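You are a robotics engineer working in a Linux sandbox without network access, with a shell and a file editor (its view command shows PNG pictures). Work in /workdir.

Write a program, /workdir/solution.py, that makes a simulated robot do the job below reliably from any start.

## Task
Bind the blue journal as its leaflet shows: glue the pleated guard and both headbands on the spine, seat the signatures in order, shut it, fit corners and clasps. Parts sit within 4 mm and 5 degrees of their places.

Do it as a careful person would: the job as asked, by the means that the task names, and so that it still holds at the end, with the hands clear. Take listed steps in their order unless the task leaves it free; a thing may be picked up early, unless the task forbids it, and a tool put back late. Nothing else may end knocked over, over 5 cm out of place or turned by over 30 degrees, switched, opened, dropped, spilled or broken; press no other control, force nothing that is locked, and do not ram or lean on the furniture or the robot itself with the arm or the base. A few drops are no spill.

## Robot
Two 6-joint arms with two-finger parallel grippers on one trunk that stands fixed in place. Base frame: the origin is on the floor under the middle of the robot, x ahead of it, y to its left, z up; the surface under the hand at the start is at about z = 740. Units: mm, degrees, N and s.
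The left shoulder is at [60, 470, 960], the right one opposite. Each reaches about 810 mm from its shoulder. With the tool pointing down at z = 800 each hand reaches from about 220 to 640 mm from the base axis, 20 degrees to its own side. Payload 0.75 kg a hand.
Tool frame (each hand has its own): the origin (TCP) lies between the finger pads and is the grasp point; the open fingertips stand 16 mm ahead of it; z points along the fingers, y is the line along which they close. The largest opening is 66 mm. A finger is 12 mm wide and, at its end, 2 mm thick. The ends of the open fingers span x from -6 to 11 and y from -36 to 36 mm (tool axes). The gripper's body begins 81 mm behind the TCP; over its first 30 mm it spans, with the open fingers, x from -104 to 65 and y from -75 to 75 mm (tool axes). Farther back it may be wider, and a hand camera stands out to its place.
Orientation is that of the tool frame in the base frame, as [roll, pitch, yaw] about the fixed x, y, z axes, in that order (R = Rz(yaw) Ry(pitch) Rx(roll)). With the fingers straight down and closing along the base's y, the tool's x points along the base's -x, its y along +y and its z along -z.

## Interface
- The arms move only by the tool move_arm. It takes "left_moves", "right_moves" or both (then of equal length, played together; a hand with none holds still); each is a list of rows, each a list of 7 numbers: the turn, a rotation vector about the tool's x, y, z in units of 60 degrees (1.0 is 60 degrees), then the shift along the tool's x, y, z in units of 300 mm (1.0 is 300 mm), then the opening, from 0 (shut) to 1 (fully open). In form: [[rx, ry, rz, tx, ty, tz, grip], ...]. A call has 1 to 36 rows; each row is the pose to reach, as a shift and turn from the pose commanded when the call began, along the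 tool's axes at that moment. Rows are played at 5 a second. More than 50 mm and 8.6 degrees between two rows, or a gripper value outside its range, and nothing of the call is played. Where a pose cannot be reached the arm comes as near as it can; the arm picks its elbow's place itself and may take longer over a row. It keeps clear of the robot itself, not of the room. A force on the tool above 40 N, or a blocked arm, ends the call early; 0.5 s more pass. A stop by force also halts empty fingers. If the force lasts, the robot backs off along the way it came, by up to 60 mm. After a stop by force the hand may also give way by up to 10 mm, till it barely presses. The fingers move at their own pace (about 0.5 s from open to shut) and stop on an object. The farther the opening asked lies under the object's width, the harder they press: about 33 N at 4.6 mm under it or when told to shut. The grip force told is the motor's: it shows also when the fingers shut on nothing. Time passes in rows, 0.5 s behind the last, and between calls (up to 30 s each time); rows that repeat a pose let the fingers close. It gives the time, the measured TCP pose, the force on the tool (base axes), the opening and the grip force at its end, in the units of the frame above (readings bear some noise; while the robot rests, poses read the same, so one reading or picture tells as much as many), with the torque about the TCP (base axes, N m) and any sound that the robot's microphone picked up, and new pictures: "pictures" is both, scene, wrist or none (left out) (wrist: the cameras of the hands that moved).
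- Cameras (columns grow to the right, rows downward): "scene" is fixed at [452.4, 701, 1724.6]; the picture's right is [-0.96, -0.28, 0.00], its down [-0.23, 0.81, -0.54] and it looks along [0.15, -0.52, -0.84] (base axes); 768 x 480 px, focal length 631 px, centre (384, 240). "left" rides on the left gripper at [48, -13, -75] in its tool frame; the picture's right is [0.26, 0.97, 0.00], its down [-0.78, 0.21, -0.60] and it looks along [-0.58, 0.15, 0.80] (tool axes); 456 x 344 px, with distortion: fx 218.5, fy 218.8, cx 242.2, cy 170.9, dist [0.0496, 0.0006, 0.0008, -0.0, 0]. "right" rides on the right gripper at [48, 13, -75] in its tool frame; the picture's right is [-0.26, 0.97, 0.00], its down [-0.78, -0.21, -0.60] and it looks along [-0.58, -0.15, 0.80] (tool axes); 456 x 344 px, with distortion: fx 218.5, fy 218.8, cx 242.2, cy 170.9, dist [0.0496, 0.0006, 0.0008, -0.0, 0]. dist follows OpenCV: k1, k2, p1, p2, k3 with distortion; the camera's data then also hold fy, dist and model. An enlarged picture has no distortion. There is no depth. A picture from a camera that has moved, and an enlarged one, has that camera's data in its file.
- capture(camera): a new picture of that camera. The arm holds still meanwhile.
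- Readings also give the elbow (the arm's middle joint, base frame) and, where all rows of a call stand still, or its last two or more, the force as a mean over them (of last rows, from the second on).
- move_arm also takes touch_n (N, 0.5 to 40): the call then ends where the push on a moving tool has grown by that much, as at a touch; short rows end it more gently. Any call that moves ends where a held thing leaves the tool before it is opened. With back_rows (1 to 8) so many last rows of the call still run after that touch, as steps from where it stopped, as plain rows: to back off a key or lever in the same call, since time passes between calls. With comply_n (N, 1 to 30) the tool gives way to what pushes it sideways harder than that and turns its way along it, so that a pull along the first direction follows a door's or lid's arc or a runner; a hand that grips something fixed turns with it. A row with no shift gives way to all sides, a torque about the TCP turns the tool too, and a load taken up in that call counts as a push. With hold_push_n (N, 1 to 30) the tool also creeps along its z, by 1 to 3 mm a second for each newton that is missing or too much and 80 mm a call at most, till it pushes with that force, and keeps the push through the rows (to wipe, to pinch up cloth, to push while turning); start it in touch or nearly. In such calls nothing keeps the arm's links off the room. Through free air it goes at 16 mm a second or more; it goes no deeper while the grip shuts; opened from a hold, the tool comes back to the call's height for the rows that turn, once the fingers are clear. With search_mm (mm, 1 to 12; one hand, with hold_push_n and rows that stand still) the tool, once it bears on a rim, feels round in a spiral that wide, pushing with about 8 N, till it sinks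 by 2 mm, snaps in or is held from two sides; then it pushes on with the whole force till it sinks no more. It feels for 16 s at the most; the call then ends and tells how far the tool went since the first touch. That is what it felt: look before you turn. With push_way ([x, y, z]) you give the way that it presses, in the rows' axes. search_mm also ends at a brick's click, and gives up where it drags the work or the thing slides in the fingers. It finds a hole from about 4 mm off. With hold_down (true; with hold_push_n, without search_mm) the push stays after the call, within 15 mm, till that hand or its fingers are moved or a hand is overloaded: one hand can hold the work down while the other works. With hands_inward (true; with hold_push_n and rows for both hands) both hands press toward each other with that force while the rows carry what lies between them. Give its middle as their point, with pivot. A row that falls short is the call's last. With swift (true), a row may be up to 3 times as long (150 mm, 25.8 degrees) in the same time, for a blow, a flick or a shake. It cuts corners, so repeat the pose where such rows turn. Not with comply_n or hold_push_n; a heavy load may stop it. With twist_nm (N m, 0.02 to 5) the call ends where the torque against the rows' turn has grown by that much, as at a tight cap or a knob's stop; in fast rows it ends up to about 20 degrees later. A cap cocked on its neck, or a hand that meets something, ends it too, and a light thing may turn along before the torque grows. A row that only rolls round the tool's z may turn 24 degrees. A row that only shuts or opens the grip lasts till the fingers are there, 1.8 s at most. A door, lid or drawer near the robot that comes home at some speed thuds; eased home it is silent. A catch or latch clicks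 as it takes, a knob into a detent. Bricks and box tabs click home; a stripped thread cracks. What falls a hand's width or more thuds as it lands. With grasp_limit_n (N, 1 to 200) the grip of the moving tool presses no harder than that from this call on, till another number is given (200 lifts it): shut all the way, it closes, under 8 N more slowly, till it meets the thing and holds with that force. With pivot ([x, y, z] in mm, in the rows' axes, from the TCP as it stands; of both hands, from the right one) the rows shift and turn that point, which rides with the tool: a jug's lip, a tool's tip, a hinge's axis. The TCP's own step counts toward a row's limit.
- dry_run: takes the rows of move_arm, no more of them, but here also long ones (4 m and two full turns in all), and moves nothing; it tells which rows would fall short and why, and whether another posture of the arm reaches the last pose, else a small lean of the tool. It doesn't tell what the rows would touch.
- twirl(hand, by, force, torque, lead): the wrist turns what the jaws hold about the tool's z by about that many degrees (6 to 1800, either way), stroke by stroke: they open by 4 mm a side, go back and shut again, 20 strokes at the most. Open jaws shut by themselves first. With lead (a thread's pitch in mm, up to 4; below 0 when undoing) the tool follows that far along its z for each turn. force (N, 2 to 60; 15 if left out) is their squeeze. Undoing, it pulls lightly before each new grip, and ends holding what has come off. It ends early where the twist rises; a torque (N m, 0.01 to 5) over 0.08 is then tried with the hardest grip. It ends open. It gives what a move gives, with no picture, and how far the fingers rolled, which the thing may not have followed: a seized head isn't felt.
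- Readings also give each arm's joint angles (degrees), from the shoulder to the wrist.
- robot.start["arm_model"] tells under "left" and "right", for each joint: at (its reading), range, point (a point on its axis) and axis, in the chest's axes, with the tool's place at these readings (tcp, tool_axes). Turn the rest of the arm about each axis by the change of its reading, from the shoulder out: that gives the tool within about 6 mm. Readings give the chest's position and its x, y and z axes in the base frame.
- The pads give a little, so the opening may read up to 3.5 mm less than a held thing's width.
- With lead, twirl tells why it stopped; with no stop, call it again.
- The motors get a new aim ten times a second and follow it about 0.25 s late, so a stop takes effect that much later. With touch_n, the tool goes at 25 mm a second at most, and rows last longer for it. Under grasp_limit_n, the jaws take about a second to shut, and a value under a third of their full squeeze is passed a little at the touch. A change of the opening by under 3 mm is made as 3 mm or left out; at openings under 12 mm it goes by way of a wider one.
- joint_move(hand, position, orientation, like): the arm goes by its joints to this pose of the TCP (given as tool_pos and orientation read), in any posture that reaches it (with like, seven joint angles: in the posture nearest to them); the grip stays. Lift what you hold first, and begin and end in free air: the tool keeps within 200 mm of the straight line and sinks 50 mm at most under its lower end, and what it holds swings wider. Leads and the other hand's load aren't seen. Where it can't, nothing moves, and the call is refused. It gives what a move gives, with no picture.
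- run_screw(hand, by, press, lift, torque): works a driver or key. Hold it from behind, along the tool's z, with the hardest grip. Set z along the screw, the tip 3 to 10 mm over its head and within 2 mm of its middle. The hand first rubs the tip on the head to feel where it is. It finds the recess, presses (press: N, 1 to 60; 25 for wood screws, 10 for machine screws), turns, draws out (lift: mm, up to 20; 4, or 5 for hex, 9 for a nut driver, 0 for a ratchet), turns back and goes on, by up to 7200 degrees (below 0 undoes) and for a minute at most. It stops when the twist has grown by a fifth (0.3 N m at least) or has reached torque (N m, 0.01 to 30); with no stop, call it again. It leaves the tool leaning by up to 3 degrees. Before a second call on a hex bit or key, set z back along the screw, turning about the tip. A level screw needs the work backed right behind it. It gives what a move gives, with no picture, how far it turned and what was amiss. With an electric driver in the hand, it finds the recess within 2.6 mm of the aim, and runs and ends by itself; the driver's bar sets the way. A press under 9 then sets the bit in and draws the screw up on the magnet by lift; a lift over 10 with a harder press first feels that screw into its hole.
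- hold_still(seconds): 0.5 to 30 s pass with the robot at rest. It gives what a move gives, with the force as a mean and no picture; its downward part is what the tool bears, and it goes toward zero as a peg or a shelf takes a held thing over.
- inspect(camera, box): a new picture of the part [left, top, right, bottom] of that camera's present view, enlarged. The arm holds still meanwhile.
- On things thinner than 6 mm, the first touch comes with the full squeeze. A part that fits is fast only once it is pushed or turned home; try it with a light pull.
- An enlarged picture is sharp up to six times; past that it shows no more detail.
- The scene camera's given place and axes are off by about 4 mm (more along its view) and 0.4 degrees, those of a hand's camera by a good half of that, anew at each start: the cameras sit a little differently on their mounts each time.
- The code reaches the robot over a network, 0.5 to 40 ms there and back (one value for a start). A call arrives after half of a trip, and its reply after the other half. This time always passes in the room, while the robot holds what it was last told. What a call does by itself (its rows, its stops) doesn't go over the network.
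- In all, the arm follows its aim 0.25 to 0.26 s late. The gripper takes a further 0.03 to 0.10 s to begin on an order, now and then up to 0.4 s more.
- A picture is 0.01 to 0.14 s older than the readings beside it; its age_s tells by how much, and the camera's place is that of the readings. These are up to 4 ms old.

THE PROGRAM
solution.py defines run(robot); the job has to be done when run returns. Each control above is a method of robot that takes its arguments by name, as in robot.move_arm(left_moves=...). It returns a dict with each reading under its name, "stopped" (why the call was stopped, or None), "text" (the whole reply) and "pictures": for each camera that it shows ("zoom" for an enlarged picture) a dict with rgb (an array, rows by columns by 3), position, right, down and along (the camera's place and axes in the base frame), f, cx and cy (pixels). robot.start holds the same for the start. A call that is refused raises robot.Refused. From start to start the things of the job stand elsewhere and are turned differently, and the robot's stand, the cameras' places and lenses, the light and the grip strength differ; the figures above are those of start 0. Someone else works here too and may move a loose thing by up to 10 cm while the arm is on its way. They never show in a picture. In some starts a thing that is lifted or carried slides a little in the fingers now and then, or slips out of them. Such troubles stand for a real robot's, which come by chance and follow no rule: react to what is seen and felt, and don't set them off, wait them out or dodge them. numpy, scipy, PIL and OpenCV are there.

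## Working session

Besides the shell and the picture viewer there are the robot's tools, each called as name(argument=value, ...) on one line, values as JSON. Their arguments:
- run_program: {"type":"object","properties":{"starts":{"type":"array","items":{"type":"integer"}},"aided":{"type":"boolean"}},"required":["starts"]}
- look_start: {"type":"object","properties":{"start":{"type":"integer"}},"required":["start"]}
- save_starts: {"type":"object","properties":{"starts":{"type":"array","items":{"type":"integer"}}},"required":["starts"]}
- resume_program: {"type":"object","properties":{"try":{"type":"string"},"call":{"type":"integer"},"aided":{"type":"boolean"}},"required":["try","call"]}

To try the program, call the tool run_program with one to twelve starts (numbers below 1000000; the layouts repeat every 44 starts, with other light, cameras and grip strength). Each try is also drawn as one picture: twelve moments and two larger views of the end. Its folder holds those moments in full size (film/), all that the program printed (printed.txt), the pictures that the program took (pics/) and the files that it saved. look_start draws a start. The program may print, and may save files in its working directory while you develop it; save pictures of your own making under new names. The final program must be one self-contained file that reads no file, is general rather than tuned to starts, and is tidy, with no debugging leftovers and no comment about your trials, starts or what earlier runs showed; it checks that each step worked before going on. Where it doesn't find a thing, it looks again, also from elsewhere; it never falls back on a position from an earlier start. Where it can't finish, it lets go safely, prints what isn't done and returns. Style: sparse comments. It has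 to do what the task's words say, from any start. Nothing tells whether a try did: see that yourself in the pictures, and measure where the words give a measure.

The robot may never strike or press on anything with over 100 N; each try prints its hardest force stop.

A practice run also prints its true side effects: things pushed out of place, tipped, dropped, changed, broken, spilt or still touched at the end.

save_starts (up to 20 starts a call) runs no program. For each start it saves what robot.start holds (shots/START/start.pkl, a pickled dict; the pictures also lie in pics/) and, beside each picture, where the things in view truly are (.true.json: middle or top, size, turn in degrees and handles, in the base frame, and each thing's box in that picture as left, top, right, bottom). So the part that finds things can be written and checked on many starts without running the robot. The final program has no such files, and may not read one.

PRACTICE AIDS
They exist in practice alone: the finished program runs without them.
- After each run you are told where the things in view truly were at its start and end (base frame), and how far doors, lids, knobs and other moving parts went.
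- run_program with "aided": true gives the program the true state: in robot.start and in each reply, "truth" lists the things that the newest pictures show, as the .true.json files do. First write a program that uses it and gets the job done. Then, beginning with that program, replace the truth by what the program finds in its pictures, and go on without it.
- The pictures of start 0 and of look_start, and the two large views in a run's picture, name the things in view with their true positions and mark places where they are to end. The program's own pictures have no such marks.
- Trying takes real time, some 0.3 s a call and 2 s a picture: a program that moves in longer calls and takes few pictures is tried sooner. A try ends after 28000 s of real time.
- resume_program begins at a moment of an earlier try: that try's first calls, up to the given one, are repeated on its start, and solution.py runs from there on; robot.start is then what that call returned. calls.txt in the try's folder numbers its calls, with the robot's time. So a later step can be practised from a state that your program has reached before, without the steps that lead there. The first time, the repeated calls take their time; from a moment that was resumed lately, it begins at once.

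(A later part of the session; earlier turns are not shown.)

```bash
cd /workdir && cat src/e_hand.py src/h_grasp.py
```

```text
# ---------------------------------------------------------------- one arm with its camera

HUB = np.array([450.0, 0.0, 800.0])
DRIFT = spread(0.8, 0.2)
SAG = np.array([0, -1.25, -0.45, 0, 0, 0])
FRICTION = np.array([0.18, 0.9, 0.25, 0.08, 0.08, 0.2])
SLACK = np.array([0.03, 0.1, 0.05, 0.05, 0.05, 0.05])
PINCH = np.array([3.85, 0, 11.0])
PLAY = np.array([0.3, 0.3, 0.3, 0.4, 0.4, 0.5])
LOWEST, HIGHEST = np.array([-170, -90, 5, -165, 16, -170]), np.array([170, 68, 170, 165, 122, 170])


class Trouble(Exception):
    pass


def picture_pose(picture):
    axes = np.array([picture['right'], picture['down'], picture['along']]).T
    return pose(picture['position'], Rotation.from_matrix(axes).as_matrix())


def between(A, B, t):
    return nudge(A, t * gap_between(B, A))


class Hand:
    """Keeps the tool's true pose from the motor readings and a running calibration."""

    def __init__(self, robot, name):
        self.robot, self.name, self.side = robot, name, SIDE[name]
        self.tool = Frame()
        self.camera = Frame(parent=self.tool)
        self.fingers = [Body('finger', shape, parent=self.tool) for shape in FINGERS]
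        self.palm = Body('palm', palm_shape(self.side), parent=self.tool)
        self.limbs = [Body('arm', LIMB), Body('arm', LIMB)]
        # Joint offsets, error of the base, and what neither explains.
        self.state = np.zeros(18)
        self.cov = np.zeros((18, 18))
        self.cov[:6, :6] = np.diag(np.square([2.0, 1.0, 1.0, 4.0, 2.0, 3.0]))
        self.cov[6:12, 6:12], self.cov[12:, 12:] = spread(7, 0.5), DRIFT
        self.leads = np.array([SAG - FRICTION, SAG + FRICTION])
        self.way, self.run, self.practised = np.zeros((3, 6), int)
        self.q = self.mate = self.held = self.held_gap = None
        self.grip, self.adrift = 1.0, True
        self.update(robot.start)
        self.camera.local = inv(self.told) @ picture_pose(robot.start['pictures'][name])
        self.goal, self.order = self.q, self.q + SAG
        self.aim = forward(self.side, self.order)[0]

    def read(self, reply):
        self.update(reply)
        self.mate.update(reply)

    def update(self, reply):
        get = lambda key: np.array(reply[f'{self.name}_{key}'], float)
        self.reply, self.gap = reply, float(get('finger_gap'))
        self.told = pose(get('tool_pos'), Rotation.from_euler('xyz', get('orientation'), degrees=True).as_matrix())
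        q = np.delete(get('joint angles'), 2)
        T, J = forward(self.side, q)
        q = q + np.linalg.solve(J.T @ J + np.eye(6), J.T @ gap_between(self.told, T))
        if self.q is not None:
            moved = np.abs(q - self.q).max()
            keep = np.exp(-moved / 25 - 0.03 * (moved > 0.08))
            self.state[12:] *= keep
            self.cov[12:] *= keep
            self.cov[:, 12:] *= keep
            self.cov[12:, 12:] += (1 - keep ** 2) * DRIFT
        self.q = q
        self.tool.T = self.true_pose(q)
        for finger, way in zip(self.fingers, (1, -1)):
            finger.local = pose(way * self.gap / 2 * Y)
        self.limbs[0].T, self.limbs[1].T = limbs(self.side, q)

    def base(self):
        return nudge(pose(HUB), self.state[6:12]) @ pose(-HUB)

    def true_pose(self, q):
        return nudge(self.base() @ forward(self.side, q + self.state[:6])[0], self.state[12:])

    def joints_for(self, T):
        return inverse(self.side, inv(self.base()) @ nudge(T, -self.state[12:])) - self.state[:6]

    def ease(self, T):
        """How far a pose is from the ends of the arm's reach, in mm or degrees; below 0 it can't be reached."""
        q = self.joints_for(T)
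        return min(598 - stretch(self.side, inv(self.base()) @ T), 2 * (q - LOWEST).min(), 2 * (HIGHEST - q).min())

    def leeway(self, T, gap):
        """How far the gripper stays from where the robot would stop it: its trunk, the arm's foot and the upper arm."""
        q = self.joints_for(T)
        p = np.vstack([apply(P, shape.corners) for shape, P in self.solids(forward(self.side, q)[0], gap)])
        foot, upper = p - shoulder(self.side), apply(inv(limbs(self.side, q)[0]), p)
        beyond = np.array([(p[:, 0] - 180, p[:, 2] - 841), (np.hypot(*foot.T[:2]) - 117, foot[:, 2] + 63),
                           (np.hypot(*upper.T[:2]) - 56, upper[:, 2] - UPPER)])
        return np.linalg.norm(beyond.clip(0), axis=1).min()

    def sensitivity(self):
        return np.hstack([forward(self.side, self.q + self.state[:6])[1], carry(self.tool.p - HUB), np.eye(6)])

    def prior(self):
        H = self.sensitivity()
        return self.true_pose(self.q), H @ self.cov @ H.T

    def learn(self, T, cov):
        """Takes over a pose of the tool that was fitted from self.prior()."""
        H, before = self.sensitivity(), self.prior()[1]
        gain = self.cov @ H.T @ np.linalg.inv(before)
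        for _ in range(3):
            self.state += gain @ gap_between(T, self.true_pose(self.q))
        self.cov = self.cov - gain @ (before - cov) @ gain.T
        self.tool.T = self.true_pose(self.q)

    def solids(self, T, gap):
        """The gripper at that pose and opening, for clearance()."""
        return [(shape, T @ pose(way * gap / 2 * Y)) for shape, way in zip(FINGERS, (1, -1))] + [(self.palm.shape, T)]

    def send(self, order):
        """A joint move; it ends more exactly than rows do and makes the commanded pose a known one."""
        aim = forward(self.side, order)[0]
        angles = Rotation.from_matrix(aim[:3, :3]).as_euler('xyz', degrees=True)
        try:
            self.read(self.robot.joint_move(hand=self.name, position=aim[:3, 3].tolist(), orientation=angles.tolist(),
                                            like=np.insert(order, 2, 0).tolist()))
        except self.robot.Refused:
            return play({self: [order]})
        self.order, self.aim, self.adrift = order, aim, False
        return self.check()

    @property
    def dropped(self):
        return self.held is not None and self.gap < self.held_gap - 2

    def check(self, may_touch=False):
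        """Whether the last call ran to its end; raises Trouble where it ended badly."""
        stopped = self.reply['stopped']
        cut = bool(stopped) or 'out of reach' in self.reply['text']
        if cut:
            self.goal, self.order, self.adrift = self.q, self.q + self.lead, True
            self.aim = forward(self.side, self.order)[0]
        if self.dropped:
            raise Trouble(f'the {self.held.name} slipped from the fingers')
        if stopped and not may_touch:
            raise Trouble(f'the {self.name} arm was stopped: {stopped}')
        return not cut

    def orders(self, path):
        """Commands for a path of joint angles; each joint is led by what sag and friction hold back in its direction."""
        last, orders = self.goal, []
        for q in path:
            going = np.abs(q - last) > SLACK
            way = np.where(going, q > last, self.way)
            self.run = np.where(way == self.way, self.run, 0) + np.abs(q - last) * going
            before, self.way, last = self.lead, way, np.where(going, q, last)
            if not orders:
                orders.append(self.goal + 0.15 * before + 0.85 * self.lead)
            orders.append(q + self.lead)
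        self.goal = path[-1]
        return orders

    @property
    def lead(self):
        return self.leads[self.way, np.arange(6)]

    def adapt(self, gain):
        """Corrects the leads by the miss of a move that ended in free air."""
        weight = np.array([1, 1, 1, 2.5, 2.5, 2.5])
        J = forward(self.side, self.q)[1] * weight[:, None] * (self.run > 0.2)
        change = np.linalg.solve(J.T @ J + 2 * np.eye(6), J.T @ (weight * gap_between(self.meant, self.tool.T)))
        change *= gain / max(np.abs(change).max(), 1)
        self.leads += 0.35 * change
        self.leads[self.way, np.arange(6)] += 0.65 * change

    def arc(self, A, B, speed=30):
        """Joint angles from A to B, by the joints."""
        a, b = self.joints_for(A), self.joints_for(B)
        n = int(max(np.linalg.norm(B[:3, 3] - A[:3, 3]) / speed, np.abs(b - a).max() / 6)) + 2
        t = np.linspace(0, 1, n + 1)[1:]
        return list(a + np.outer(0.5 * t + 0.5 * t * t * (3 - 2 * t), b - a))

    def straight(self, A, B, speed):
        """Joint angles from A to B, on a straight line."""
        d = gap_between(B, A)
        n = int(max(np.linalg.norm(d[:3]) / speed, np.linalg.norm(d[3:]) / 5)) + 1
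        return [self.joints_for(between(A, B, (k + 1) / n)) for k in range(n)]

    @property
    def meant(self):
        """Where the last motion was meant to end."""
        return self.true_pose(self.goal)

    def follow(self, path, **options):
        return play({self: self.orders(path)}, **options)

    def line(self, T, speed=12, **options):
        return self.follow(self.straight(self.meant, T, speed), **options)

    def shift(self, d, speed=12, **options):
        return self.line(pose(d) @ self.meant, speed, **options)

    def step(self, T):
        """A short, exact move; joints that turn back take up their friction first."""
        lead = self.lead
        ready, order = self.orders([self.joints_for(T)])
        if np.abs(self.lead - lead)[:3].max() > 0.6:
            self.send(ready)
        return self.send(order)

    def settle(self, T, run=-12 * Z, tolerance=0.6, tries=4):
        """Comes to T along the vector run; where it misses, it goes back and allows for the miss."""
        for _ in range(tries):
            goal = self.joints_for(T)
            way = goal - self.joints_for(pose(-run) @ T)
            start = goal - np.where(way > 0, 1, -1) * np.maximum(np.abs(way), PLAY)
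            self.follow(list(np.linspace(self.goal, start, int(np.abs(start - self.goal).max() / 0.8) + 3)[1:]))
            self.adapt(0.2)
            self.step(T)
            self.adapt(0.9 if np.abs(goal - self.practised).max() > 3 else 0.55)
            self.practised = goal
            miss = gap_between(T, self.tool.T)
            if np.linalg.norm(np.r_[miss[:3] - 0.6 * unit(run) * (miss[:3] @ unit(run)), 0.4 * miss[3:]]) < tolerance:
                break
        return miss

    def relax(self):
        """Takes the command back to where the arm stands, so that it no longer presses."""
        self.goal, self.run = self.q, np.zeros(6)
        return play({self: [self.q + self.leads.mean(0)] * 2})

    def jaws(self, gap, **options):
        self.grip = float(np.clip(gap / 66, 0, 1))
        return play({self: [self.order] * (6 if options else 3)}, **options)

    def find_mount(self):
        """Finds how the camera sits on the hand from the outline of the fingers."""
        prior = self.camera.T, spread(2.5, 0.25)
        views = [self.picture()] + [self.picture(apply(f.T, box(14, 14, (0, 16)))) for f in self.fingers]
        search(views[:1], self.fingers, self.fingers, self.camera, prior[1])
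        return refine(views, self.fingers, self.fingers, {self.camera: prior}).share()

    def picture(self, points=None, margin=8):
        """An enlarged view that holds the points, or the whole view."""
        given = self.robot.start['pictures'][self.name]
        return zoomed(self.robot, self.name, given, self.camera, points, margin)


def play(orders, **options):
    """Sends joint commands {hand: list}, all of one length, as rows; False if the robot ended the call early."""
    hands = list(orders)
    poses, last = [], np.array([h.order for h in hands])
    for step in np.stack(list(orders.values()), 1):
        d = np.array([gap_between(forward(h.side, a)[0], forward(h.side, b)[0]) for h, a, b in zip(hands, step, last)])
        n = int(max(np.linalg.norm(d[:, :3], axis=1).max() / 42, np.linalg.norm(d[:, 3:], axis=1).max() / 7.5,
                    np.abs(step - last).max() / 9)) + 1
        poses += [[forward(h.side, q)[0] for h, q in zip(hands, last + (step - last) * (k + 1) / n)] for k in range(n)]
        last = step
    for part in np.array_split(np.array(poses), (len(poses) + 21) // 22):
        rows = {h.name + '_moves': [[*(rotvec(D[:3, :3]) / 60).tolist(), *(D[:3, 3] / 300).tolist(), h.grip]
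                                    for D in inv(h.aim) @ part[:, k]] for k, h in enumerate(hands)}
        hands[0].read(hands[0].robot.move_arm(**rows, **options))
        for k, h in enumerate(hands):
            h.aim, h.order = part[-1, k], last[k]
        if not all([h.check('touch_n' in options) for h in hands]):
            return False
    return True


def zoomed(robot, name, given, camera, points, margin):
    size = np.array(given['rgb'].shape[1::-1], float)
    middle, half = size / 2, size / 2
    if points is not None:
        v = apply(inv(camera.T), points)
        uv = np.array([given['cx'], given['cy']]) + given['f'] * v[:, :2] / np.maximum(v[:, 2:], 20)
        low, high = np.clip(uv.min(0) - margin, 0, size), np.clip(uv.max(0) + margin, 0, size)
        half = size / 2 * np.clip(((high - low) / size).max(), 1 / 6, 1)
        middle = np.clip((low + high) / 2, half, size - half)
    box_ = [int(round(a)) for a in (*(middle - half), *(middle + half))]
    return View(robot.inspect(camera=name, box=box_)['pictures']['zoom'], camera)


# ---------------------------------------------------------------- taking and setting down

Hold = namedtuple('Hold', 'point axis width cost')
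Grip = namedtuple('Grip', 'pose width opening approach twist', defaults=(None, 0))
Plan = namedtuple('Plan', 'cost grip goal awkwardness')
HOLDS = {
    GUARD: [Hold((x, 0, 9), Y, 37.4, abs(x) / 15) for x in (0, -20, 20, -40, 40)],
    BAND: [Hold((x, 0, z), Y, 36, abs(x) / 2 + (z - 10) / 3) for x in (0, -2, 2, -4, 4) for z in (10, 13, 15)],
    CLASP: [Hold((0, 0, -6), Y, 57.8, 0)],
    CORNER: [Hold((-8, 0, -5), Y, 7.2, 0)],
    BOTTLE: [Hold((0, 0, 70), rot(a * Z) @ Y, 34, 0) for a in range(0, 180, 15)],
    **{SIGNATURES[colour]: [Hold((tab + x, 0, 100), Y, 4.8, abs(x) / 4) for x in (0, -3, 3)] for colour, tab in TAB.items()}}
# For moving a part out of an awkward place.
SPARE_HOLDS = {
    GUARD: HOLDS[GUARD] + [Hold((x, 0, 13), Y, 37.4, 1 + abs(x) / 15) for x in (0, -30, 30, -55, 55)],
    BAND: [Hold((x, 0, z), Y, 36, abs(x) / 4) for x, z in ((0, 10), (0, 13), (-4.5, 10), (4.5, 10))]
    + [Hold((0, y, 11), X, 8, abs(y) / 8) for y in (0, -9, 9)] + [Hold((x, 0, 8), Z, 16, 1) for x in (-4.5, 4.5)],
    CLASP: HOLDS[CLASP] + [Hold((0, y, -1), X, 15.8, 1 + abs(y) / 15) for y in (0, -15, 15)]}
STANCES = [UPRIGHT, ON_SIDE, ON_SIDE.T]


def pinching(point, R):
    return pose(np.asarray(point, float) - R @ PINCH, R)


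def slant(T):
    return np.degrees(np.arccos(np.clip(-T[2, 2], -1, 1)))


def strain(hand, T):
    """The cost of how far the hand leans at T, and how near it is to the ends of its reach there or a little higher."""
    return (slant(T) / 25) ** 2 + 80 / max(min(hand.ease(above(T, up)) for up in (0, 25)), 0.01)


class Handler(Finder):
    def plan(self, hand, part, goals, holds=None, lift=25, yielding=(), twist=0):
        """The best Plan to take the part and bring it to one of the goals (given by its index); its cost is inf if there is none.
< truncated lines 319-326 >
...hold.axis, -hold.axis) if start[2, :3] @ z < -0.45 else ():
                    G = pinching(hold.point, np.c_[np.cross(y, z), y, z])
                    first = min(hand.ease(over(start @ G, up)) for up in (0, lift))
                    for k, goal in enumerate(goals) if first > 2 else ():
                        ease = min(first, *(hand.ease(above(goal @ G, up)) for up in (0, lift))) if slant(goal @ G) < 63 else 0
                        if ease > 2:
                            pick = (slant(start @ G) / 25) ** 2
                            cost = pick + (slant(goal @ G) / 25) ** 2 + 80 / ease + hold.cost
                            options.append((cost, pick + 80 / first, start @ G, G, hold.width, k))
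        best = Plan(np.inf, None, None, np.inf)
        for cost, pick, T, G, width, k in sorted(options, key=lambda option: option[0])[:700]:
            if cost < best.cost:
                cost += self.squeeze(hand, goals[k] @ G, (width - 1, width + 4), [part, *yielding], 0, 2 * (best.cost - cost)) / 2
            for spare in (10, 6, 4, 2.5) if cost < best.cost else ():
                opening, tight = min(width + 2 * spare + abs(twist) / 2, 66), 2 / spare - 0.2
                tight += self.squeeze(hand, T, [opening], [], 0.7, best.cost - cost - tight)
                if cost + tight < best.cost:
                    best = Plan(cost + tight, Grip(G, width, opening, inv(part.T) @ T, abs(twist)), k, pick + tight)
        self.note('plan', None, what=part.name, n=len(options), **(dict(twist=twist) if twist else {}), **(dict(cost=best.cost, awk=best.awkwardness, slants=[slant(T @ best.grip.pose) for T in (part.T, goals[best.goal])], at=apply(best.grip.pose, PINCH), open=best.grip.opening) if best.grip else {}))
        return best

    def squeeze(self, hand, T, gaps, but, least, most):
        """The cost of how tight it is for the gripper at T and over it; inf under the least room or over the most cost."""
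        cost = 0
        for up, gap in product((0, 10, 25, 50), gaps):
            room = self.room(hand, over(T, up), gap, but, 4) if cost < most else 0
            if room <= least:
                return np.inf
            cost = max(cost, 3 / room - 0.75)
        return cost

    def entry(self, hand, T, gap):
        """How far over T the gripper is free to move about."""
        return next((up for up in range(4, 120, 2) if all(
            self.room(hand, pose(d) @ over(T, up), gap, most=2) > 1.5 for d in 3 * np.array([X, -X, Y, -Y]))), 120)

    def hover(self, hand, T, height):
        return next((over(T, up) for up in range(int(height), 0, -5) if hand.ease(over(T, up)) > 3), T)

    def see(self, hands, part, also=(), spots=None):
        """Looks, and makes sure that the part is there."""
        fit = self.look(hands, [part, *also], spots)
        if fit.share(part) < 0.3 and fit.length(part)[1] > 60:
            raise Trouble(f'the {part.name} is not where it was')
        return fit

    def check_on(self, hand, part):
        try:
            self.see([hand], part)
        except Trouble:
            self.doubt(part)
            raise

    def take(self, hand, part, grip, force=200, lift=35):
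        try:
            self.reach_for(hand, part, grip)
            hand.jaws(0, grasp_limit_n=force)
            self.note('take', None, hand, part=part, end=gap_between(part.T @ grip.approach, hand.tool.T), gap=hand.gap)
            skews = np.radians(np.linspace(0, grip.twist))
            misses = np.abs((grip.width + 11 * np.sin(skews)) / np.cos(skews) - 0.8 - hand.gap)
            if misses.min() > 2.2:
                raise Trouble(f'the fingers missed the {part.name}')
        except Trouble:
            self.doubt(part)
            raise
        self.clasped(hand, part, grip._replace(pose=between(grip.pose, grip.approach, misses.argmin() / len(misses))))
        hand.line(self.hover(hand, hand.meant, lift), 7)

    def reach_for(self, hand, part, grip):
        at = lambda up: over(part.T @ grip.approach, up)
        hand.jaws(grip.opening)
        up = max(self.entry(hand, at(0), grip.opening), 8)
        self.travel(hand, self.hover(hand, at(0), up + 40))
        self.see([hand], part)
        self.travel(hand, self.hover(hand, at(0), up + 12))
        run = (at(0) - at(12))[:3, 3]
        hand.settle(at(up), run, tries=1)
        self.see([hand], part)
        if hand.ease(at(0)) < 0 or self.room(hand, at(0), most=1) < -0.7:
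            raise Trouble(f'the {part.name} has to be taken in another way')
        hand.settle(at(up), run, 0.9)
        hand.step(at(0))

    def clasped(self, hand, part, grip):
        """The shut fingers have centred the part and squared it to their faces."""
        if part.shape in LOOSE and part.parent is self.board:
            part.origin = part.local
        sway = np.sqrt(turned(part.cov, hand.tool.R.T @ part.parent.R)[4, 4]) + part.shape.radius / 200
        part.attach(hand.tool)
        hand.held, hand.held_gap = part, hand.gap
        off = gap_between(part.local @ grip.approach @ pose(PINCH), pose(PINCH)) * [1, 0, 1, 0, 1, 0]
        part.local = nudge(pose(PINCH), off) @ inv(grip.pose @ pose(PINCH))
        reach, up = carry(part.local[:3, 3] - PINCH), hand.tool.R[2]
        swung = grip.twist * np.array([np.r_[0, 0, 0, up / 5], np.r_[np.cross(up, Y) / 3, 0, 0, 0]])
        part.cov = reach @ (spread((0.8, 0.25, 0.8), (0.3, sway, 0.4)) + swung.T @ swung) @ reach.T
        part.play = reach @ spread((0.3, 0.05, 0.3), (0.05, part.shape.radius / 300, 0.05)) @ reach.T
        part.stray = reach @ spread((4, 0.5, 4), (0.5, 8, 0.5)) @ reach.T

    def watch(self, hand, target, T, yaw=70):
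        """Sets the other hand where it sees the target while this one works at T; gives the hands that see it."""
        helper = hand.mate
        busy = [solid for up in (0, 60) for solid in hand.solids(above(T, up), 66)]
        view = self.viewpoint(helper, target, 230, 25, -yaw * helper.side, busy)
        if view is None:
            return [hand]
        elsewhere = (np.abs(gap_between(view, helper.meant)) > [30, 30, 30, 7, 7, 7]).any()
        if elsewhere or clearance(helper.solids(helper.meant, 66), busy, APART) < APART:
            if helper.gap < 60:
                helper.jaws(66)
            self.travel(helper, view)
        return [hand, helper]

    def bring(self, hand, goal, up, also=(), run=-12 * Z):
        """Brings what the hand holds to that height over its goal, a function that gives the pose it is to have."""
        part = hand.held
        target = lambda: goal() @ inv(part.local)
        spots = lambda: [np.vstack([part.corners, apply(goal(), part.shape.corners)])]
        eyes = self.watch(hand, apply(above(goal(), up), part.shape.middle), target())
        self.travel(hand, self.hover(hand, pose(-2 * run * [1, 1, 0]) @ target(), up + 30))
        self.see(eyes, part, [self.spine, *also], spots())
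        self.travel(hand, pose(-run) @ above(target(), up))
        hand.settle(above(target(), up), run, tries=1)
        self.see(eyes, part, [self.spine, *also], spots())
        miss = hand.settle(above(target(), up), run)
        self.note('bring', None, hand, part=part, miss=miss)
        return eyes

    def lower(self, hand, T, beyond, astray=np.inf):
        """Goes down to beyond T in short steps; False if it is held up, or drifts aside by that much while in the air."""
        up = hand.meant[2, 3] - T[2, 3]
        for height in np.linspace(up, -beyond, int((up + beyond) / 3) + 2)[1:]:
            hand.step(above(T, height))
            miss = hand.tool.p - T[:3, 3]
            self.note('down', None, miss=np.r_[height, miss - height * Z])
            if miss[2] > 2 and np.hypot(*miss[:2]) > astray:
                return False
            if miss[2] > height + 4.5:
                break
            hand.adapt(0.5 * (1 < height > miss[2] - 1.5))
        self.note('lower', None, hand, part=hand.held, miss=gap_between(hand.tool.T, T))
        return miss[2] < 4

    def release(self, hand, parent, up=40):
        part, hand.held = hand.held, None
        part.attach(parent)
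        part.cov, part.play, part.stray = spread(1, 1), spread(0.2, 0.3), None
        gaps = [hand.held_gap + more for more in (13, 9, 7)]
        hand.jaws(next((gap for gap in gaps if self.room(hand, hand.tool.T, gap, [part], 1) > 0.5), gaps[-1]))
        hand.line(self.hover(hand, hand.meant, up), 8)

    def set_down(self, hand, local, up=10):
        """Puts what the hand holds at that pose on the binding board."""
        part = hand.held
        target = lambda: self.board.T @ local @ inv(part.local)
        self.travel(hand, self.hover(hand, target(), up + 25))
        known = len(self.parts)
        self.see([hand], part)
        if len(self.parts) < known:
            raise Trouble('something has been moved')
        hand.settle(above(target(), up), tolerance=0.9)
        if not self.lower(hand, target(), 2):
            hand.line(above(target(), up), 6)
            self.unsettle(True)
            raise Trouble(f'the {part.name} cannot be set down there')
        self.release(hand, self.board, up + 35)
        if part.shape in LOOSE:
            local = self.resting(part.shape, apply(local, part.shape.middle), rot(-tipping(local)) @ local[:3, :3])
        part.local, part.cov, part.play = local, 3 * FLAT, 0.1 * FLAT
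        self.check_on(hand, part)

    def free_places(self, hand, part, face):
        """For each turn of the part, the roomiest place on the binding board that is in good reach.

        A headband is stood up on the open back board, where the hand has room to lean; it is laid there with its roll in reach."""
        cover = self.covers[1]
        inward = (shoulder(hand.side) - apply(cover.T, 74 * Y)) * [1, 1, 0]
        high = part.shape is BAND and face is not UPRIGHT and cover.R[2, 2] > 0.99 and np.linalg.norm(inward) < 530
        spots = np.array(list(product(range(-100, 101, 10), range(-370, -139, 10), [DECK])))
        if high:
            spots = apply(self.spine.local @ cover.local, [(x, 74, 0) for x in (0, 25, -25, 50, -50)])
        others = apply(inv(self.board.T), np.vstack([apply(b.T, b.shape.probes) for b in self.things([part, self.table])]))
        tree = cKDTree(others[others[:, 2] > spots[0, 2] + 2, :2])
        far = np.linalg.norm((apply(self.board.T, spots) - shoulder(hand.side))[:, :2], axis=1)
        for R in (rot(yaw * Z) @ face for yaw in range(0, 360, 30)):
            foot = spots[:, None] + (part.shape.probes[::len(part.shape.probes) // 40] - part.shape.middle) @ R.T
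            room = np.minimum(tree.query(foot[..., :2])[0].min(1), 70) * on_deck(foot, 6).all(1)
            best = np.argmax(room - np.maximum(far - 500, 0) / 4 - 1000 * (room < 10))
            if room[best] >= 10 and not (high and R[:, 2] @ unit(inward) < -0.2):
                yield self.resting(part.shape, spots[best], R)

    def place_for(self, hand):
        """A free place for the loose part in the hand."""
        def cost(place):
            T = self.board.T @ place @ inv(part.local)
            return strain(hand, T) + min(self.squeeze(hand, T, [hand.gap + 5], [part], 0, 10), 99) + 4 * (place[2, 2] < 0.5)

        part = hand.held
        self.survey()
        return min([place for face in STANCES for place in self.free_places(hand, part, face)] or [part.origin], key=cost)

    def rearrange(self, part, limit=np.inf):
        """Moves a loose part to a free place on the binding board, upright if it can; False if it can't be taken.

        One that lay on its side is let go leaning a little, and rocks onto its foot."""
        faces = [rot(-10 * part.R[2, 0] * Y)] + STANCES[1:] if abs(part.R[2, 2]) < 0.5 else [UPRIGHT]
        hands = sorted(self.hands, key=lambda hand: abs(part.p[1] - shoulder(hand.side)[1]) - 150 * (hand is self.right))
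        for twist, hand, face in product((0, 28, -28) if limit == np.inf else [0], hands, faces):
            places = list(self.free_places(hand, part, face))
            holds = [hold for hold in SPARE_HOLDS[part.shape] if not twist or hold.width < part.shape.radius]
            plan = self.plan(hand, part, [self.board.T @ place for place in places], holds, twist=twist)
            if plan.cost < limit:
                self.take(hand, part, plan.grip)
                self.set_down(hand, self.place_for(hand) if twist else places[plan.goal])
                return True
        return False

    def drag(self, goal):
        """Slides the binding board to that pose, one hand on a corner stand and one on the rack."""
        grips = {self.right: Grip(pinching((-95, STANDS[1], 5), lean(0)), 4, 20),
                 self.left: Grip(pinching((-42, RACK[-1], -8), rot(-2 * X) @ lean(0)), 18, 24)}
        for hand, grip in grips.items():
            hand.jaws(grip.opening)
            self.travel(hand, above(self.board.T @ grip.pose, 100))
            self.look([hand])
            T = self.board.T @ grip.pose
            hand.settle(above(T, 90), tolerance=1.5, tries=2)
            hand.line(above(T, 22), 10)
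            self.look([hand], spots=[T[:3, 3] + box(25, 25, 25)])
            hand.settle(above(T, 12), -8 * Z, 1.0, 3)
            hand.step(T)
            hand.jaws(0, grasp_limit_n=200)
            if abs(hand.gap - grip.width) > 2.5:
                raise Trouble('there is no hold on the binding board')
        self.unsettle()
        marks = apply(inv(self.board.T), [hand.tool.p for hand in grips])
        for _ in range(3):
            now, meant = self.board.T, [hand.meant for hand in grips]
            far = np.linalg.norm(apply(goal, marks) - apply(now, marks), axis=1).max()
            if far < 2.5:
                break
            steps = [between(now, goal, t) @ inv(now) for t in np.linspace(0, 1, int(far / 6) + 2)[1:]]
            try:
                play({hand: hand.orders([hand.joints_for(D @ T) for D in steps]) for hand, T in zip(grips, meant)})
            finally:
                ends = np.array([hand.tool.p for hand in grips])
                a, b = np.diff(ends, axis=0)[0], np.diff(marks, axis=0)[0]
                R = rot(np.degrees(np.arctan2(a[1], a[0]) - np.arctan2(b[1], b[0])) * Z)
                self.board.T = pose([*(ends.mean(0) - R @ marks.mean(0))[:2], LEVEL], R)
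        self.note('drag', None, miss=gap_between(self.board.T, goal), p=self.board.p)
        for hand in grips:
            hand.relax()
        for hand, grip in grips.items():
            hand.jaws(grip.opening)
            hand.shift(100 * Z, 10)
        self.doubt_hands()

    def unsettle(self, all_of_them=False):
        """Loose parts that don't lie wholly on the binding board will have to be found anew."""
        for part in self.things():
            if part.shape in LOOSE and part.parent is self.board and (all_of_them or not self.settled(part)):
                self.doubt(part)
```

```bash
cd /workdir && cat src/f_bench.py; cat dbg.py; cat lg ltr lp t70.py
```

```text
# ---------------------------------------------------------------- the bench: what is where, and how to get there

FLAT = spread((1, 1, 0.02), (0.01, 0.01, 0.7))
APART, PALM_ROOM = 72, 5


def lean(angle, yaw=0):
    """The tool's axes when its fingers lean away from the robot."""
    return rot(yaw * Z) @ rot(-angle * Y) @ DOWN


def placed(bodies):
    return [(b.shape, b.T) for b in bodies]


def in_sight(eye, target, solids, but):
    """Whether nothing lies between the eye and the target, but within that distance of it."""
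    far = np.linalg.norm(target - eye)
    return all(shape.cast(apply(inv(T), eye), ((target - eye) / far @ T[:3, :3])[None])[0][0] > far - but for shape, T in solids)


class Bench:
    def __init__(self, robot):
        self.robot = robot
        self.left, self.right = self.hands = Hand(robot, 'left'), Hand(robot, 'right')
        self.left.mate, self.right.mate = self.right, self.left
        self.scene = Frame(picture_pose(robot.start['pictures']['scene']))
        self.scene_cov = spread(4, 0.4)
        self.table = Body('table', TABLE, pose([500, 0, LEVEL]))
        self.board = Body('binding board', BOARD, pose([500, 90, LEVEL]))
        self.spine = Body('case', SPINE, parent=self.board)
        self.spine.cov = self.spine.play = 0.2 * FLAT
        self.covers = [Body('front board', FRONT, parent=self.spine), Body('back board', BACK, parent=self.spine)]
        for cover, yaw in zip(self.covers, (0, 180)):
            cover.local = pose(R=rot(yaw * Z)) @ pose(23 * Y)
            cover.cov = cover.play = spread(0.01, (1, 0.01, 0.01))
        self.parts, self.obstacles = [], [Body('trunk', TRUNK)]

    def add(self, name, shape, local, cov, play=0.1 * FLAT):
        part = Body(name, shape, self.board.T @ local, self.board)
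        part.cov, part.play, part.origin = cov, play, local
        self.parts.append(part)
        return part

    def things(self, but=()):
        """All that stands on the table."""
        return [b for b in [self.table, self.board, self.spine] + self.covers + self.parts
                if b not in but and not any(b.rides(h.tool) for h in self.hands)]

    def arms(self):
        return [b for h in self.hands for b in h.fingers + h.limbs + [h.palm, h.held] if b]

    def everything(self):
        return self.things() + self.arms()

    # -- seeing

    def scene_view(self, points=None):
        return zoomed(self.robot, 'scene', self.robot.start['pictures']['scene'], self.scene, points, 4)

    def find(self, thing, marks, radius, yaws):
        """Finds the binding board or the case in the scene camera's view, by those marks on it."""
        view, before = self.scene_view(), (thing.T, self.scene.T)
        thing.T = scan(view, marks, self.things(), thing, radius, 7, yaws)[0][1]
        search([view], marks, self.everything(), thing, 4 * FLAT)
        ends = [box(140, (0, y), 10) for y in (390, -390)] if thing is self.board else [box(90, 140, (0, 110))]
        views = [view] + [self.scene_view(apply(thing.T, end)) for end in ends]
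        priors = {thing: (thing.T, 16 * FLAT), self.scene: (self.scene.T, self.scene_cov)}
        fit = refine(views, marks, self.everything(), priors)
        self.note('find', None, what=thing.name, share=fit.share(), p=thing.p, yaw=heading(thing.T))
        if fit.share() < 0.5:
            thing.T, self.scene.T = before
            return False
        self.scene_cov = spread(0.5, 0.03)
        return True

    def find_board(self, radius, yaws, but=()):
        marks = [b for b in self.marks() if b not in but]
        if not (self.find(self.board, marks, radius, yaws) or self.find(self.board, marks, 300, range(-32, 33, 4))):
            raise Trouble('the binding board is not to be found')
        self.doubt_hands()

    def doubt_hands(self):
        """The hands are calibrated by the binding board, so they take over what is unsure about its place."""
        for hand in self.hands:
            hand.cov[6:12, 6:12] += spread((1.5, 1.5, 0), (0, 0, 0.2))

    def marks(self):
        """The things whose places are known well enough to find a camera by them."""
        return [b for b in self.things([self.table]) if b.cov is None or np.trace(b.cov[:3, :3]) < 3]

    def locate(self, hand):
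        """Finds the hand from its whole view, and gives that."""
        view, world, marks = hand.picture(), self.everything(), self.marks()
        T, cov = hand.prior()
        best = 0, T
        for k in range(3):
            hand.tool.T = T
            if k or np.trace(cov[:3, :3]) > 9:
                search([view], marks, world, hand.tool, cov * (1 + k), tries=3000)
                search([view], marks, world, hand.tool, spread(2, 0.7))
            fit = refine([view], marks, world, {hand.tool: (T, cov)})
            if fit.share() > best[0]:
                best = fit.share(), hand.tool.T
            if fit.share() > 0.62:
                break
        hand.tool.T = best[1] if best[0] > 0.45 else T
        self.note('locate', view, hand, share=best[0], n=fit.length()[1], d=gap_between(best[1], T))
        if best[0] <= 0.45 and fit.length()[1] > 500:
            raise Trouble('the binding board is not where it was')
        return view

    def look(self, hands, things=(), spots=None):
        """Fits the hands and the things to new pictures of the spots (lists of points; else the things themselves)."""
        views, priors = [], {}
        for hand in hands:
            priors[hand.tool] = hand.prior()
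            views += [self.locate(hand)] + [hand.picture(p) for p in spots or [b.corners for b in things]]
        world = self.everything()
        seen = self.marks() + [b for b in things if b not in self.marks()]
        priors.update({thing: (thing.T, turned(thing.cov + thing.play, thing.parent.R)) for thing in things})
        was = {frame: frame.local for frame in priors}

        def fitted(priors):
            for frame in priors:
                frame.local = was[frame]
            for thing in things:
                if np.trace(priors[thing][1]) > 12:
                    search(views, [b for b in world if b.rides(thing)], world, thing, priors[thing][1], 2500)
            return refine(views, seen, world, priors, widths=(5, 3, 1.8)), {frame: frame.local for frame in priors}, priors

        fit, poses, priors = fitted(priors)
        for thing in things:
            if fit.share(thing) < 0.62:
                stray = 200 * thing.play if thing.stray is None else thing.stray
                strayed = fitted({**priors, thing: (priors[thing][0], priors[thing][1] + turned(stray, thing.parent.R))})
                if strayed[0].share(thing) > fit.share(thing) + 0.12:
                    self.note('STRAYED', None, what=thing.name, was=fit.share(thing), now=strayed[0].share(thing))
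                    fit, poses, priors = strayed
        for frame, local in poses.items():
            frame.local = local
        for hand in hands:
            hand.learn(hand.tool.T, fit.cov[hand.tool])
        for thing in things:
            thing.cov = turned(fit.cov[thing], thing.parent.R.T)
        for v in views:
            self.note('look', v, fit=fit, things=things, priors=priors, was=was, last=v is views[-1])
        return fit

    def note(self, *a, **k):
        pass

    # -- moving

    def room(self, hand, T, gap=None, but=(), most=25.0):
        """How far the gripper at T, and what it holds, is from the things on the table and from the robot."""
        gap = hand.gap if gap is None else gap
        *mine, palm = hand.solids(T, gap)
        most, others = min(most, 3 * hand.leeway(T, gap)), placed(self.things(but) + self.obstacles)
        if hand.held and hand.held not in but:
            mine.append((hand.held.shape, T @ hand.held.local))
        return clearance(mine, others, clearance([palm], others, most + PALM_ROOM) - PALM_ROOM)

    def apart(self, hand, T):
        """How far the gripper at T is from the other one."""
        return clearance(hand.solids(T, hand.gap), placed(hand.mate.fingers + [hand.mate.palm]), APART)

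    def bottom(self, hand, T):
        solids = hand.solids(T, 66) + ([(hand.held.shape, T @ hand.held.local)] if hand.held else [])
        return min(apply(P, shape.corners)[:, 2].min() for shape, P in solids)

    def top(self):
        return max(b.corners[:, 2].max() for b in self.things())

    def raised(self, hand, T, height):
        """T lifted till nothing of the hand is under that height; it leans and draws in as far as the reach asks for."""
        inward = unit((shoulder(hand.side) - T[:3, 3]) * [1, 1, 0])
        axis = T[:3, 1] * np.sign(np.cross(T[:3, 2], T[:3, 1]) @ inward)
        for k in range(30):
            P = nudge(T, np.r_[10 * max(k - 6, 0) * inward, 6 * min(k, 6) * axis])
            P = above(P, max(height - self.bottom(hand, P), 0))
            if hand.ease(P) > 4:
                return P
        return T

    def free(self, hand, start, path, need):
        dense = [hand.true_pose(q) for a, b in zip([hand.joints_for(start)] + path, path) for q in ((a + b) / 2, b)]
        least = min(self.apart(hand, start), APART) - 6
        return all(self.room(hand, T, most=need + 1) > need and self.apart(hand, T) > least for T in dense)

    def route(self, hand, start, T):
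        """Joint angles from start to T through free air: directly where there is room, else over the top."""
        first, last = (min(0.7 * self.room(hand, P) - 1, 16) for P in (start, T))
        path = hand.arc(start, T)
        if self.free(hand, start, path, max(min(first, last), min(np.linalg.norm(T[:3, 3] - start[:3, 3]) / 6 - 15, 12))):
            return path
        for height in self.top() + np.array([-75, -45, -10, 25, 85]):
            A, B = self.raised(hand, start, height), self.raised(hand, T, height)
            up, over, down = hand.straight(start, A, 22), hand.arc(A, B), hand.straight(B, T, 18)
            if self.free(hand, A, over, 16) and self.free(hand, start, up, first) and self.free(hand, B, down, last):
                return up + over + over[-1:] + down
        return None

    def get_to(self, hand, T, may_ask=True):
        """Moves to T, if there is a free way; the other hand makes way where it has to."""
        if hand.adrift:
            hand.step(hand.tool.T)
        path = self.route(hand, hand.meant, T) if self.apart(hand, T) >= APART else None
        if path is None:
            return may_ask and self.get_to(hand.mate, self.parking(hand.mate, [0]), False) and self.get_to(hand, T, False)
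        if not hand.follow(path + path[-1:]):
            raise Trouble(f'the {hand.name} arm fell short on its way')
        hand.adapt(0.35)
        return True

    def travel(self, hand, T):
        if not self.get_to(hand, T):
            raise Trouble(f'the {hand.name} arm has no free way')

    def parking(self, hand, turns=(-30, -55, 0, 25)):
        """A pose over the hand's own side of the table that is, as far as can be, out of the scene camera's way."""
        spots = apply(self.board.T, list(product((-180, -20, 140), range(-400, 401, 100), [0])))
        options = []
        for turn in turns:
            R = rot(turn * hand.side * Z)
            T = pose(shoulder(hand.side) + R @ [270, 0, 60], R @ lean(0))
            arm = hand.solids(T, 66) + [(LIMB, P) for P in limbs(hand.side, inverse(hand.side, T))]
            options.append((sum(not in_sight(self.scene.p, p, arm, 0) for p in spots), T))
        return min(options, key=lambda option: option[0])[1]

    def park(self):
        for hand in sorted(self.hands, key=lambda hand: -hand.tool.p[2]):
            self.travel(hand, self.parking(hand))

    def viewpoint(self, hand, target, distance, dip, yaw, busy=(), around=((0, 0, 0),)):
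        """A pose from which the hand's camera sees the target from about that distance and direction, clear of the busy solids."""
        camera, options = hand.camera.local, []
        for more, up, side, steeper, turn in product(range(0, 250, 25), (0.4, 0.25, 0.55), (0, -0.4, 0.4),
                                                     (0, -10, 10, 20, -20, 35), (0, -15, 15, -35, 35)):
            cost = more / 50 + abs(up - 0.4) * 3 + abs(side) + abs(steeper) / 12 + abs(turn) / 18
            options.append((cost, distance + more, (side, -up, 1), dip + steeper, yaw + turn))
        for _, far, spot, down, way in sorted(options):
            sight = camera[:3, :3] @ unit(np.array(spot))
            level = DOWN @ sight
            R = lean(np.degrees(np.arctan2(-level[2], level[0])) - down)
            R = rot((way - np.degrees(np.arctan2((R @ sight)[1], (R @ sight)[0]))) * Z) @ R
            T = pose(target - R @ (camera[:3, 3] + sight * far), R)
            if (hand.ease(T) > 8 and all(in_sight(apply(T, camera[:3, 3]), target + d, placed(self.things()), 15) for d in around)
                    and self.room(hand, T) > 20 and clearance(hand.solids(T, hand.gap), busy, APART + 6) > APART + 5):
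                return T
        return None


import pickle, time, io, traceback, os
np.set_printoptions(precision=2,suppress=True,linewidth=190)
DOWNS=[];LOG=[];TAG=[''];_f=open('log.txt','w');_print=print
def print(*a):
    _print(*a,file=_f,flush=True)
    if str(a[0]).startswith(('Not done','The journal')): _print(*a)
def jpg(rgb,q=93): return cv2.imencode('.jpg',rgb,[1,q])[1]
def overlay(v,edges):
    im=cv2.resize(v.rgb,None,fx=1.5,fy=1.5,interpolation=cv2.INTER_CUBIC) if v.size[0]<600 else v.rgb.copy();S=im.shape[1]/v.size[0]
    for e in edges:
        if e.view is v:
            for (a,b),w in zip(v.project(e.points())[0],e.match(1.0)[1]): cv2.circle(im,(int(((a+.5)*S-.5)*16),int(((b+.5)*S-.5)*16)),16,(0,255,0) if w>.5 else (255,0,255),-1,cv2.LINE_AA,4)
    return im
def keep(name,v,b,edges=None,**k):
    LOG.append(dict(name=f'{len(LOG)}:{TAG[0]}:{name}',pic=dict(jpg=jpg(v.rgb),f=v.f,cx=v.centre[0]+.5,cy=v.centre[1]+.5),cam=v.camera.T.copy(),shown=jpg(overlay(v,edges),80) if edges else None,world=[(x.name,x.T.copy()) for x in b.everything()],**k))
def dump(): pickle.dump(LOG,open('log.pkl','wb'))
def f6(d): return '['+' '.join(f'{a:.1f}' for a in d)+']'
def fmt(x): return x if isinstance(x,str) else f6(x) if np.ndim(x) else f'{x:.2f}'
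def brief(b,p):
    T=inv(b.board.T)@p.T
    return f"{p.name} {f6(apply(T,p.shape.middle))} y{np.degrees(np.arctan2(T[1,1],T[0,1]))%180:.0f} T{np.degrees(np.arccos(min(T[2,2],1))):.0f}"
def _note(self,kind,v,hand=None,**k):
    if kind=='locate':
        if k['share']<.62 or np.abs(k['d'][:3]).max()>5: print('  loc',len(LOG),hand.name,round(k['share'],2),int(k['n']),f6(k['d']))
        if k['share']<=.5: keep('lost',v,self)
    elif kind=='down': DOWNS.append(k['miss'])
    elif kind=='look':
        keep(kind,v,self,k['fit'].edges)
        if k['last']: print(f'  look{len(LOG)-1}',round(k['fit'].share(),2),*[f"| {f.name} {k['fit'].share(f):.2f} {f6(gap_between(f.local,k['was'][f]))}" if isinstance(f,Body) else '| tool '+f6(gap_between(f.T,T)) for f,(T,c) in k['priors'].items()])
    elif kind in('lead','second'):
        es=outline([v],[k['part']],self.things());[e.measure(4) for e in es];keep(kind,v,self,es,spot=k['spot']);print(' ',kind,len(LOG)-1,f"{k['score']:.2f}",f6(k['spot'][:2]),brief(self,k['part']))
    else:
        p=k.pop('part',None)
        if DOWNS: print('  down',*['%.0f:%.1f,%.1f,%.1f'%tuple(d) for d in DOWNS]);DOWNS.clear()
        if p:
            k['what']=p.name.split()[-1]
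            near=[t for t in LATEST if p.name.split()[-1] in t['name'] and np.linalg.norm(t['centre']-p.middle)<25]
            if near:
                t=min(near,key=lambda t:np.linalg.norm(t['centre']-p.middle));k['est']=f"{f6(p.middle)}{f6(rotvec(p.R@rot(-heading(p.T)*Z))[:2])}";k['true']=f"{f6(t['centre'])}y{t['yaw']:.0f}T{t['tilt']}"
        print(' ',kind,*[f'{a}={fmt(x)}' for a,x in k.items()],*(['true',[TRUE[n]['now'] for n in sorted(TRUE)[::-1]]] if TRUE and int(TAG[0])>10 and kind in('cover','square','fitted') else []))
        if v is not None: keep(kind,v,self)
Bench.note=_note
def alltruth(robot):
    out=[]
    for c in('scene','left','right'):
        for t in robot.capture(camera=c).get('truth',[]):
            if not any(t['name']==u['name'] and np.abs(np.subtract(t['centre'],u['centre'])).max()<2 for u in out): out.append(t)
    return out
TRUE={};LATEST=[];DRAG=[0];_drag=Job.drag
def _dragging(b,g):
    DRAG[0]=1
    try: _drag(b,g)
    finally: DRAG[0]=0;TRUE.clear()
Job.drag=_dragging
class Proxy:
    def __init__(s,robot,n=0): s.r=robot;s.n=n;s.start=robot.start;s.Refused=robot.Refused
    def __getattr__(s,k):
        f=getattr(s.r,k)
        def g(**a):
            try: out=f(**a)
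            except s.Refused as e: print('  >> REFUSED',k,str(e)[:200]);raise
            s.n+=1
            if out.get('truth'): LATEST[:]=out['truth']
            for t in out.get('truth',[]):
                if 'pivot' in t:
                    o=TRUE.get(t['name']);TRUE[t['name']]=t
                    if o and t['name']=='case front board' and np.abs(np.subtract(o['pivot'],t['pivot'])).max()>4 and not DRAG[0]: print('  >> CASE MOVED',s.n,k,o['pivot'],t['pivot'])
            extra=[x for x in out['text'].split('\n') if x and not x.startswith(('left','right','chest','clock','picture','zoom','stops so far'))] if k in('move_arm','joint_move','hold_still') else []
            if extra or out.get('stopped'): print('  >>',s.n,k,out.get('stopped') or '',' / '.join(extra)[:200])
            return out
        return g
def _shapes():
    d={k:v for k,v in globals().items() if isinstance(v,Shape)};d.update({'s'+k:v for k,v in SIGNATURES.items()});d.update(f0=FINGERS[0],f1=FINGERS[1]);return d
def save(b,name,**extra):
    names={id(v):k for k,v in _shapes().items()};names[id(b.robot)]='robot';f=io.BytesIO()
    class P(pickle.Pickler):
        def persistent_id(s,o):
            if isinstance(o,type) and o.__name__ in globals() and globals()[o.__name__] is o and o.__module__==Frame.__module__: return 'class:'+o.__name__
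            return names.get(id(o))
    st={k:v for k,v in b.robot.start.items() if k!='truth'};st['pictures']={c:{**p,'rgb':np.zeros(p['rgb'].shape[:2]+(0,))} for c,p in st['pictures'].items()}
    for h in b.hands: h.reply={k:v for k,v in h.reply.items() if k not in('pictures','truth')}
    P(f).dump((b.__dict__,st,b.robot.n,extra));open(f'ck_{name}.pkl','wb').write(f.getvalue())
def load(robot,path):
    p=Proxy(robot);d=_shapes();d['robot']=p
    class U(pickle.Unpickler):
        def persistent_load(s,k): return globals()[k[6:]] if k.startswith('class:') else d[k]
    b=object.__new__(Job);b.__dict__,p.start,p.n,extra=U(open('/workdir/runs/'+path,'rb')).load();b.left.read(robot.start) if 'left_tool_pos' in robot.start else 0;return b
_steps=Job.steps;FIRST=[0];LAST=[99]
def _logged(b):
    def wrap(k,name,step):
        def go():
            TAG[0]=str(k);save(b,f'{k}_{b.robot.n}');print(f"== {k} {name} call {b.robot.n} clock {b.left.reply['clock']:.0f} cpu {time.process_time():.0f}")
            try: step()
            except Trouble as e: print('  at',' < '.join(f'{x.name}:{x.lineno}' for x in traceback.extract_tb(e.__traceback__)[:0:-1][:6]));keep('trouble',b.scene_view(),b);raise
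            if k==1: print('  parts',*[brief(b,p)+';' for p in b.parts if p.shape in LOOSE])
        return go
    return [(n,wrap(k,n,s)) for k,(n,s) in enumerate(_steps(b))][FIRST[0]:LAST[0]+1]
Job.steps=_logged
def verdict(b):
    """true end state relative to the case"""
    T=alltruth(b.robot);pickle.dump(T,open('truth.pkl','wb'))
    for t in T: print('  T',t['name'],t['centre'],t.get('yaw'),t.get('tilt'),t.get('now',''))
def finish(b):
    try:
        b.work();print(f"== end clock {b.left.reply['clock']:.0f} cpu {time.process_time():.0f}")
        keep('end',b.scene_view(apply(b.spine.T,box(90,40,(0,120)))),b)
        if AIDED[0]: verdict(b)
    except Exception: print(traceback.format_exc());raise
    finally: dump()
AIDED=[0]
def run(robot):
    AIDED[0]='truth' in robot.start
    finish(Job(Proxy(robot)))
#!/bin/bash
# lg START [grep-regex] [width] [from-regex] [to-regex]: the newest log of that start
d=$(ls -d /workdir/runs/*_start$1 | tail -1); sed -n "/${4:-.}/,/${5:-ZZZZ}/p" $d/log.txt | grep -vE '^  >> [0-9]+ [a-z_]+  stops so far' | sed -E 's/ ?\(the readings are from.*//; s/; the commanded pose.*//; s/-0\.0/0/g; s/([ [])0\.0/\10/g; s/\.00\b//g' | grep -E "${2:-.}" | cut -c1-${3:-200}
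#!/bin/bash
# troubles of a start
./lg $1 '^==|Trouble|>>|  at |STRAY|GONE|glue p|flaw' ${2:-150} | grep -v 'changed by as much' | awk '/^==/{h=$0;next}{if(h)print substr(h,1,46);h="";print}' | head -${3:-30}
#!/bin/bash
# compact story of a log: lp START FROM TO
./lg $1 '==|Trouble|>>|plan|take|lower|fitted|lead|second|parts|drag|seat|square|STRAY' 400 "$2" "$3" | grep -v 'changed by as much' | sed -E 's/ call ([0-9]+) clock/ c\1 t/; s/what=//; s/pleated guard/guard/g; s/headband/band/g; s/ n=[0-9]+//; s/cost=([0-9]+)[.0-9]* awk=([0-9]+)[.0-9]* slants=/c\1 a\2 /; s/ open=[0-9.]+//; s/([0-9])\.0\b/\1/g; s/ at=//; s/end=\[[^]]*\] //; s/lower miss=\[[^]]*\]/lower/; s/^  //' | cut -c1-${4:-130} | awk '{ if ($1=="plan") printf "%s; ", substr($0,6); else print }'
import pickle,glob,sys,numpy as np
for d in sorted(sum((glob.glob(f'runs/{a}_start*') for a in sys.argv[1:]),[])):
    try: T=pickle.load(open(d+'/truth.pkl','rb'))
    except Exception: continue
    c=[t for t in T if t['name']=='blue journal case'];g=[t for t in T if 'guard' in t['name']]
    piv=[t for t in T if t['name']=='case front board']
    o=np.array(c[0]['centre']) if c else np.array(piv[0]['pivot'])-[0,23,2] if piv else np.zeros(3)
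    yaw=c[0]['yaw'] if c else -90
    a=np.radians(yaw+90);R=np.array([[np.cos(a),np.sin(a),0],[-np.sin(a),np.cos(a),0],[0,0,1]])
    rel=lambda t:R@(np.array(t['centre'])-o)
    f=lambda t:'(%.0f,%.0f,%.0f)T%s'%(*rel(t),t['tilt'])
    print(d[5:],'yaw',yaw,'G',*map(f,g),'B',*[f(t) for t in T if 'headband' in t['name']],'cov',*[t['now'] for t in T if 'now' in t])
    print('    S',*[f(t) for t in T if 'signature' in t['name']])
    print('    C',*[f(t) for t in T if 'clasp' in t['name']],'K',*[f(t) for t in T if 'corner' in t['name']])
```

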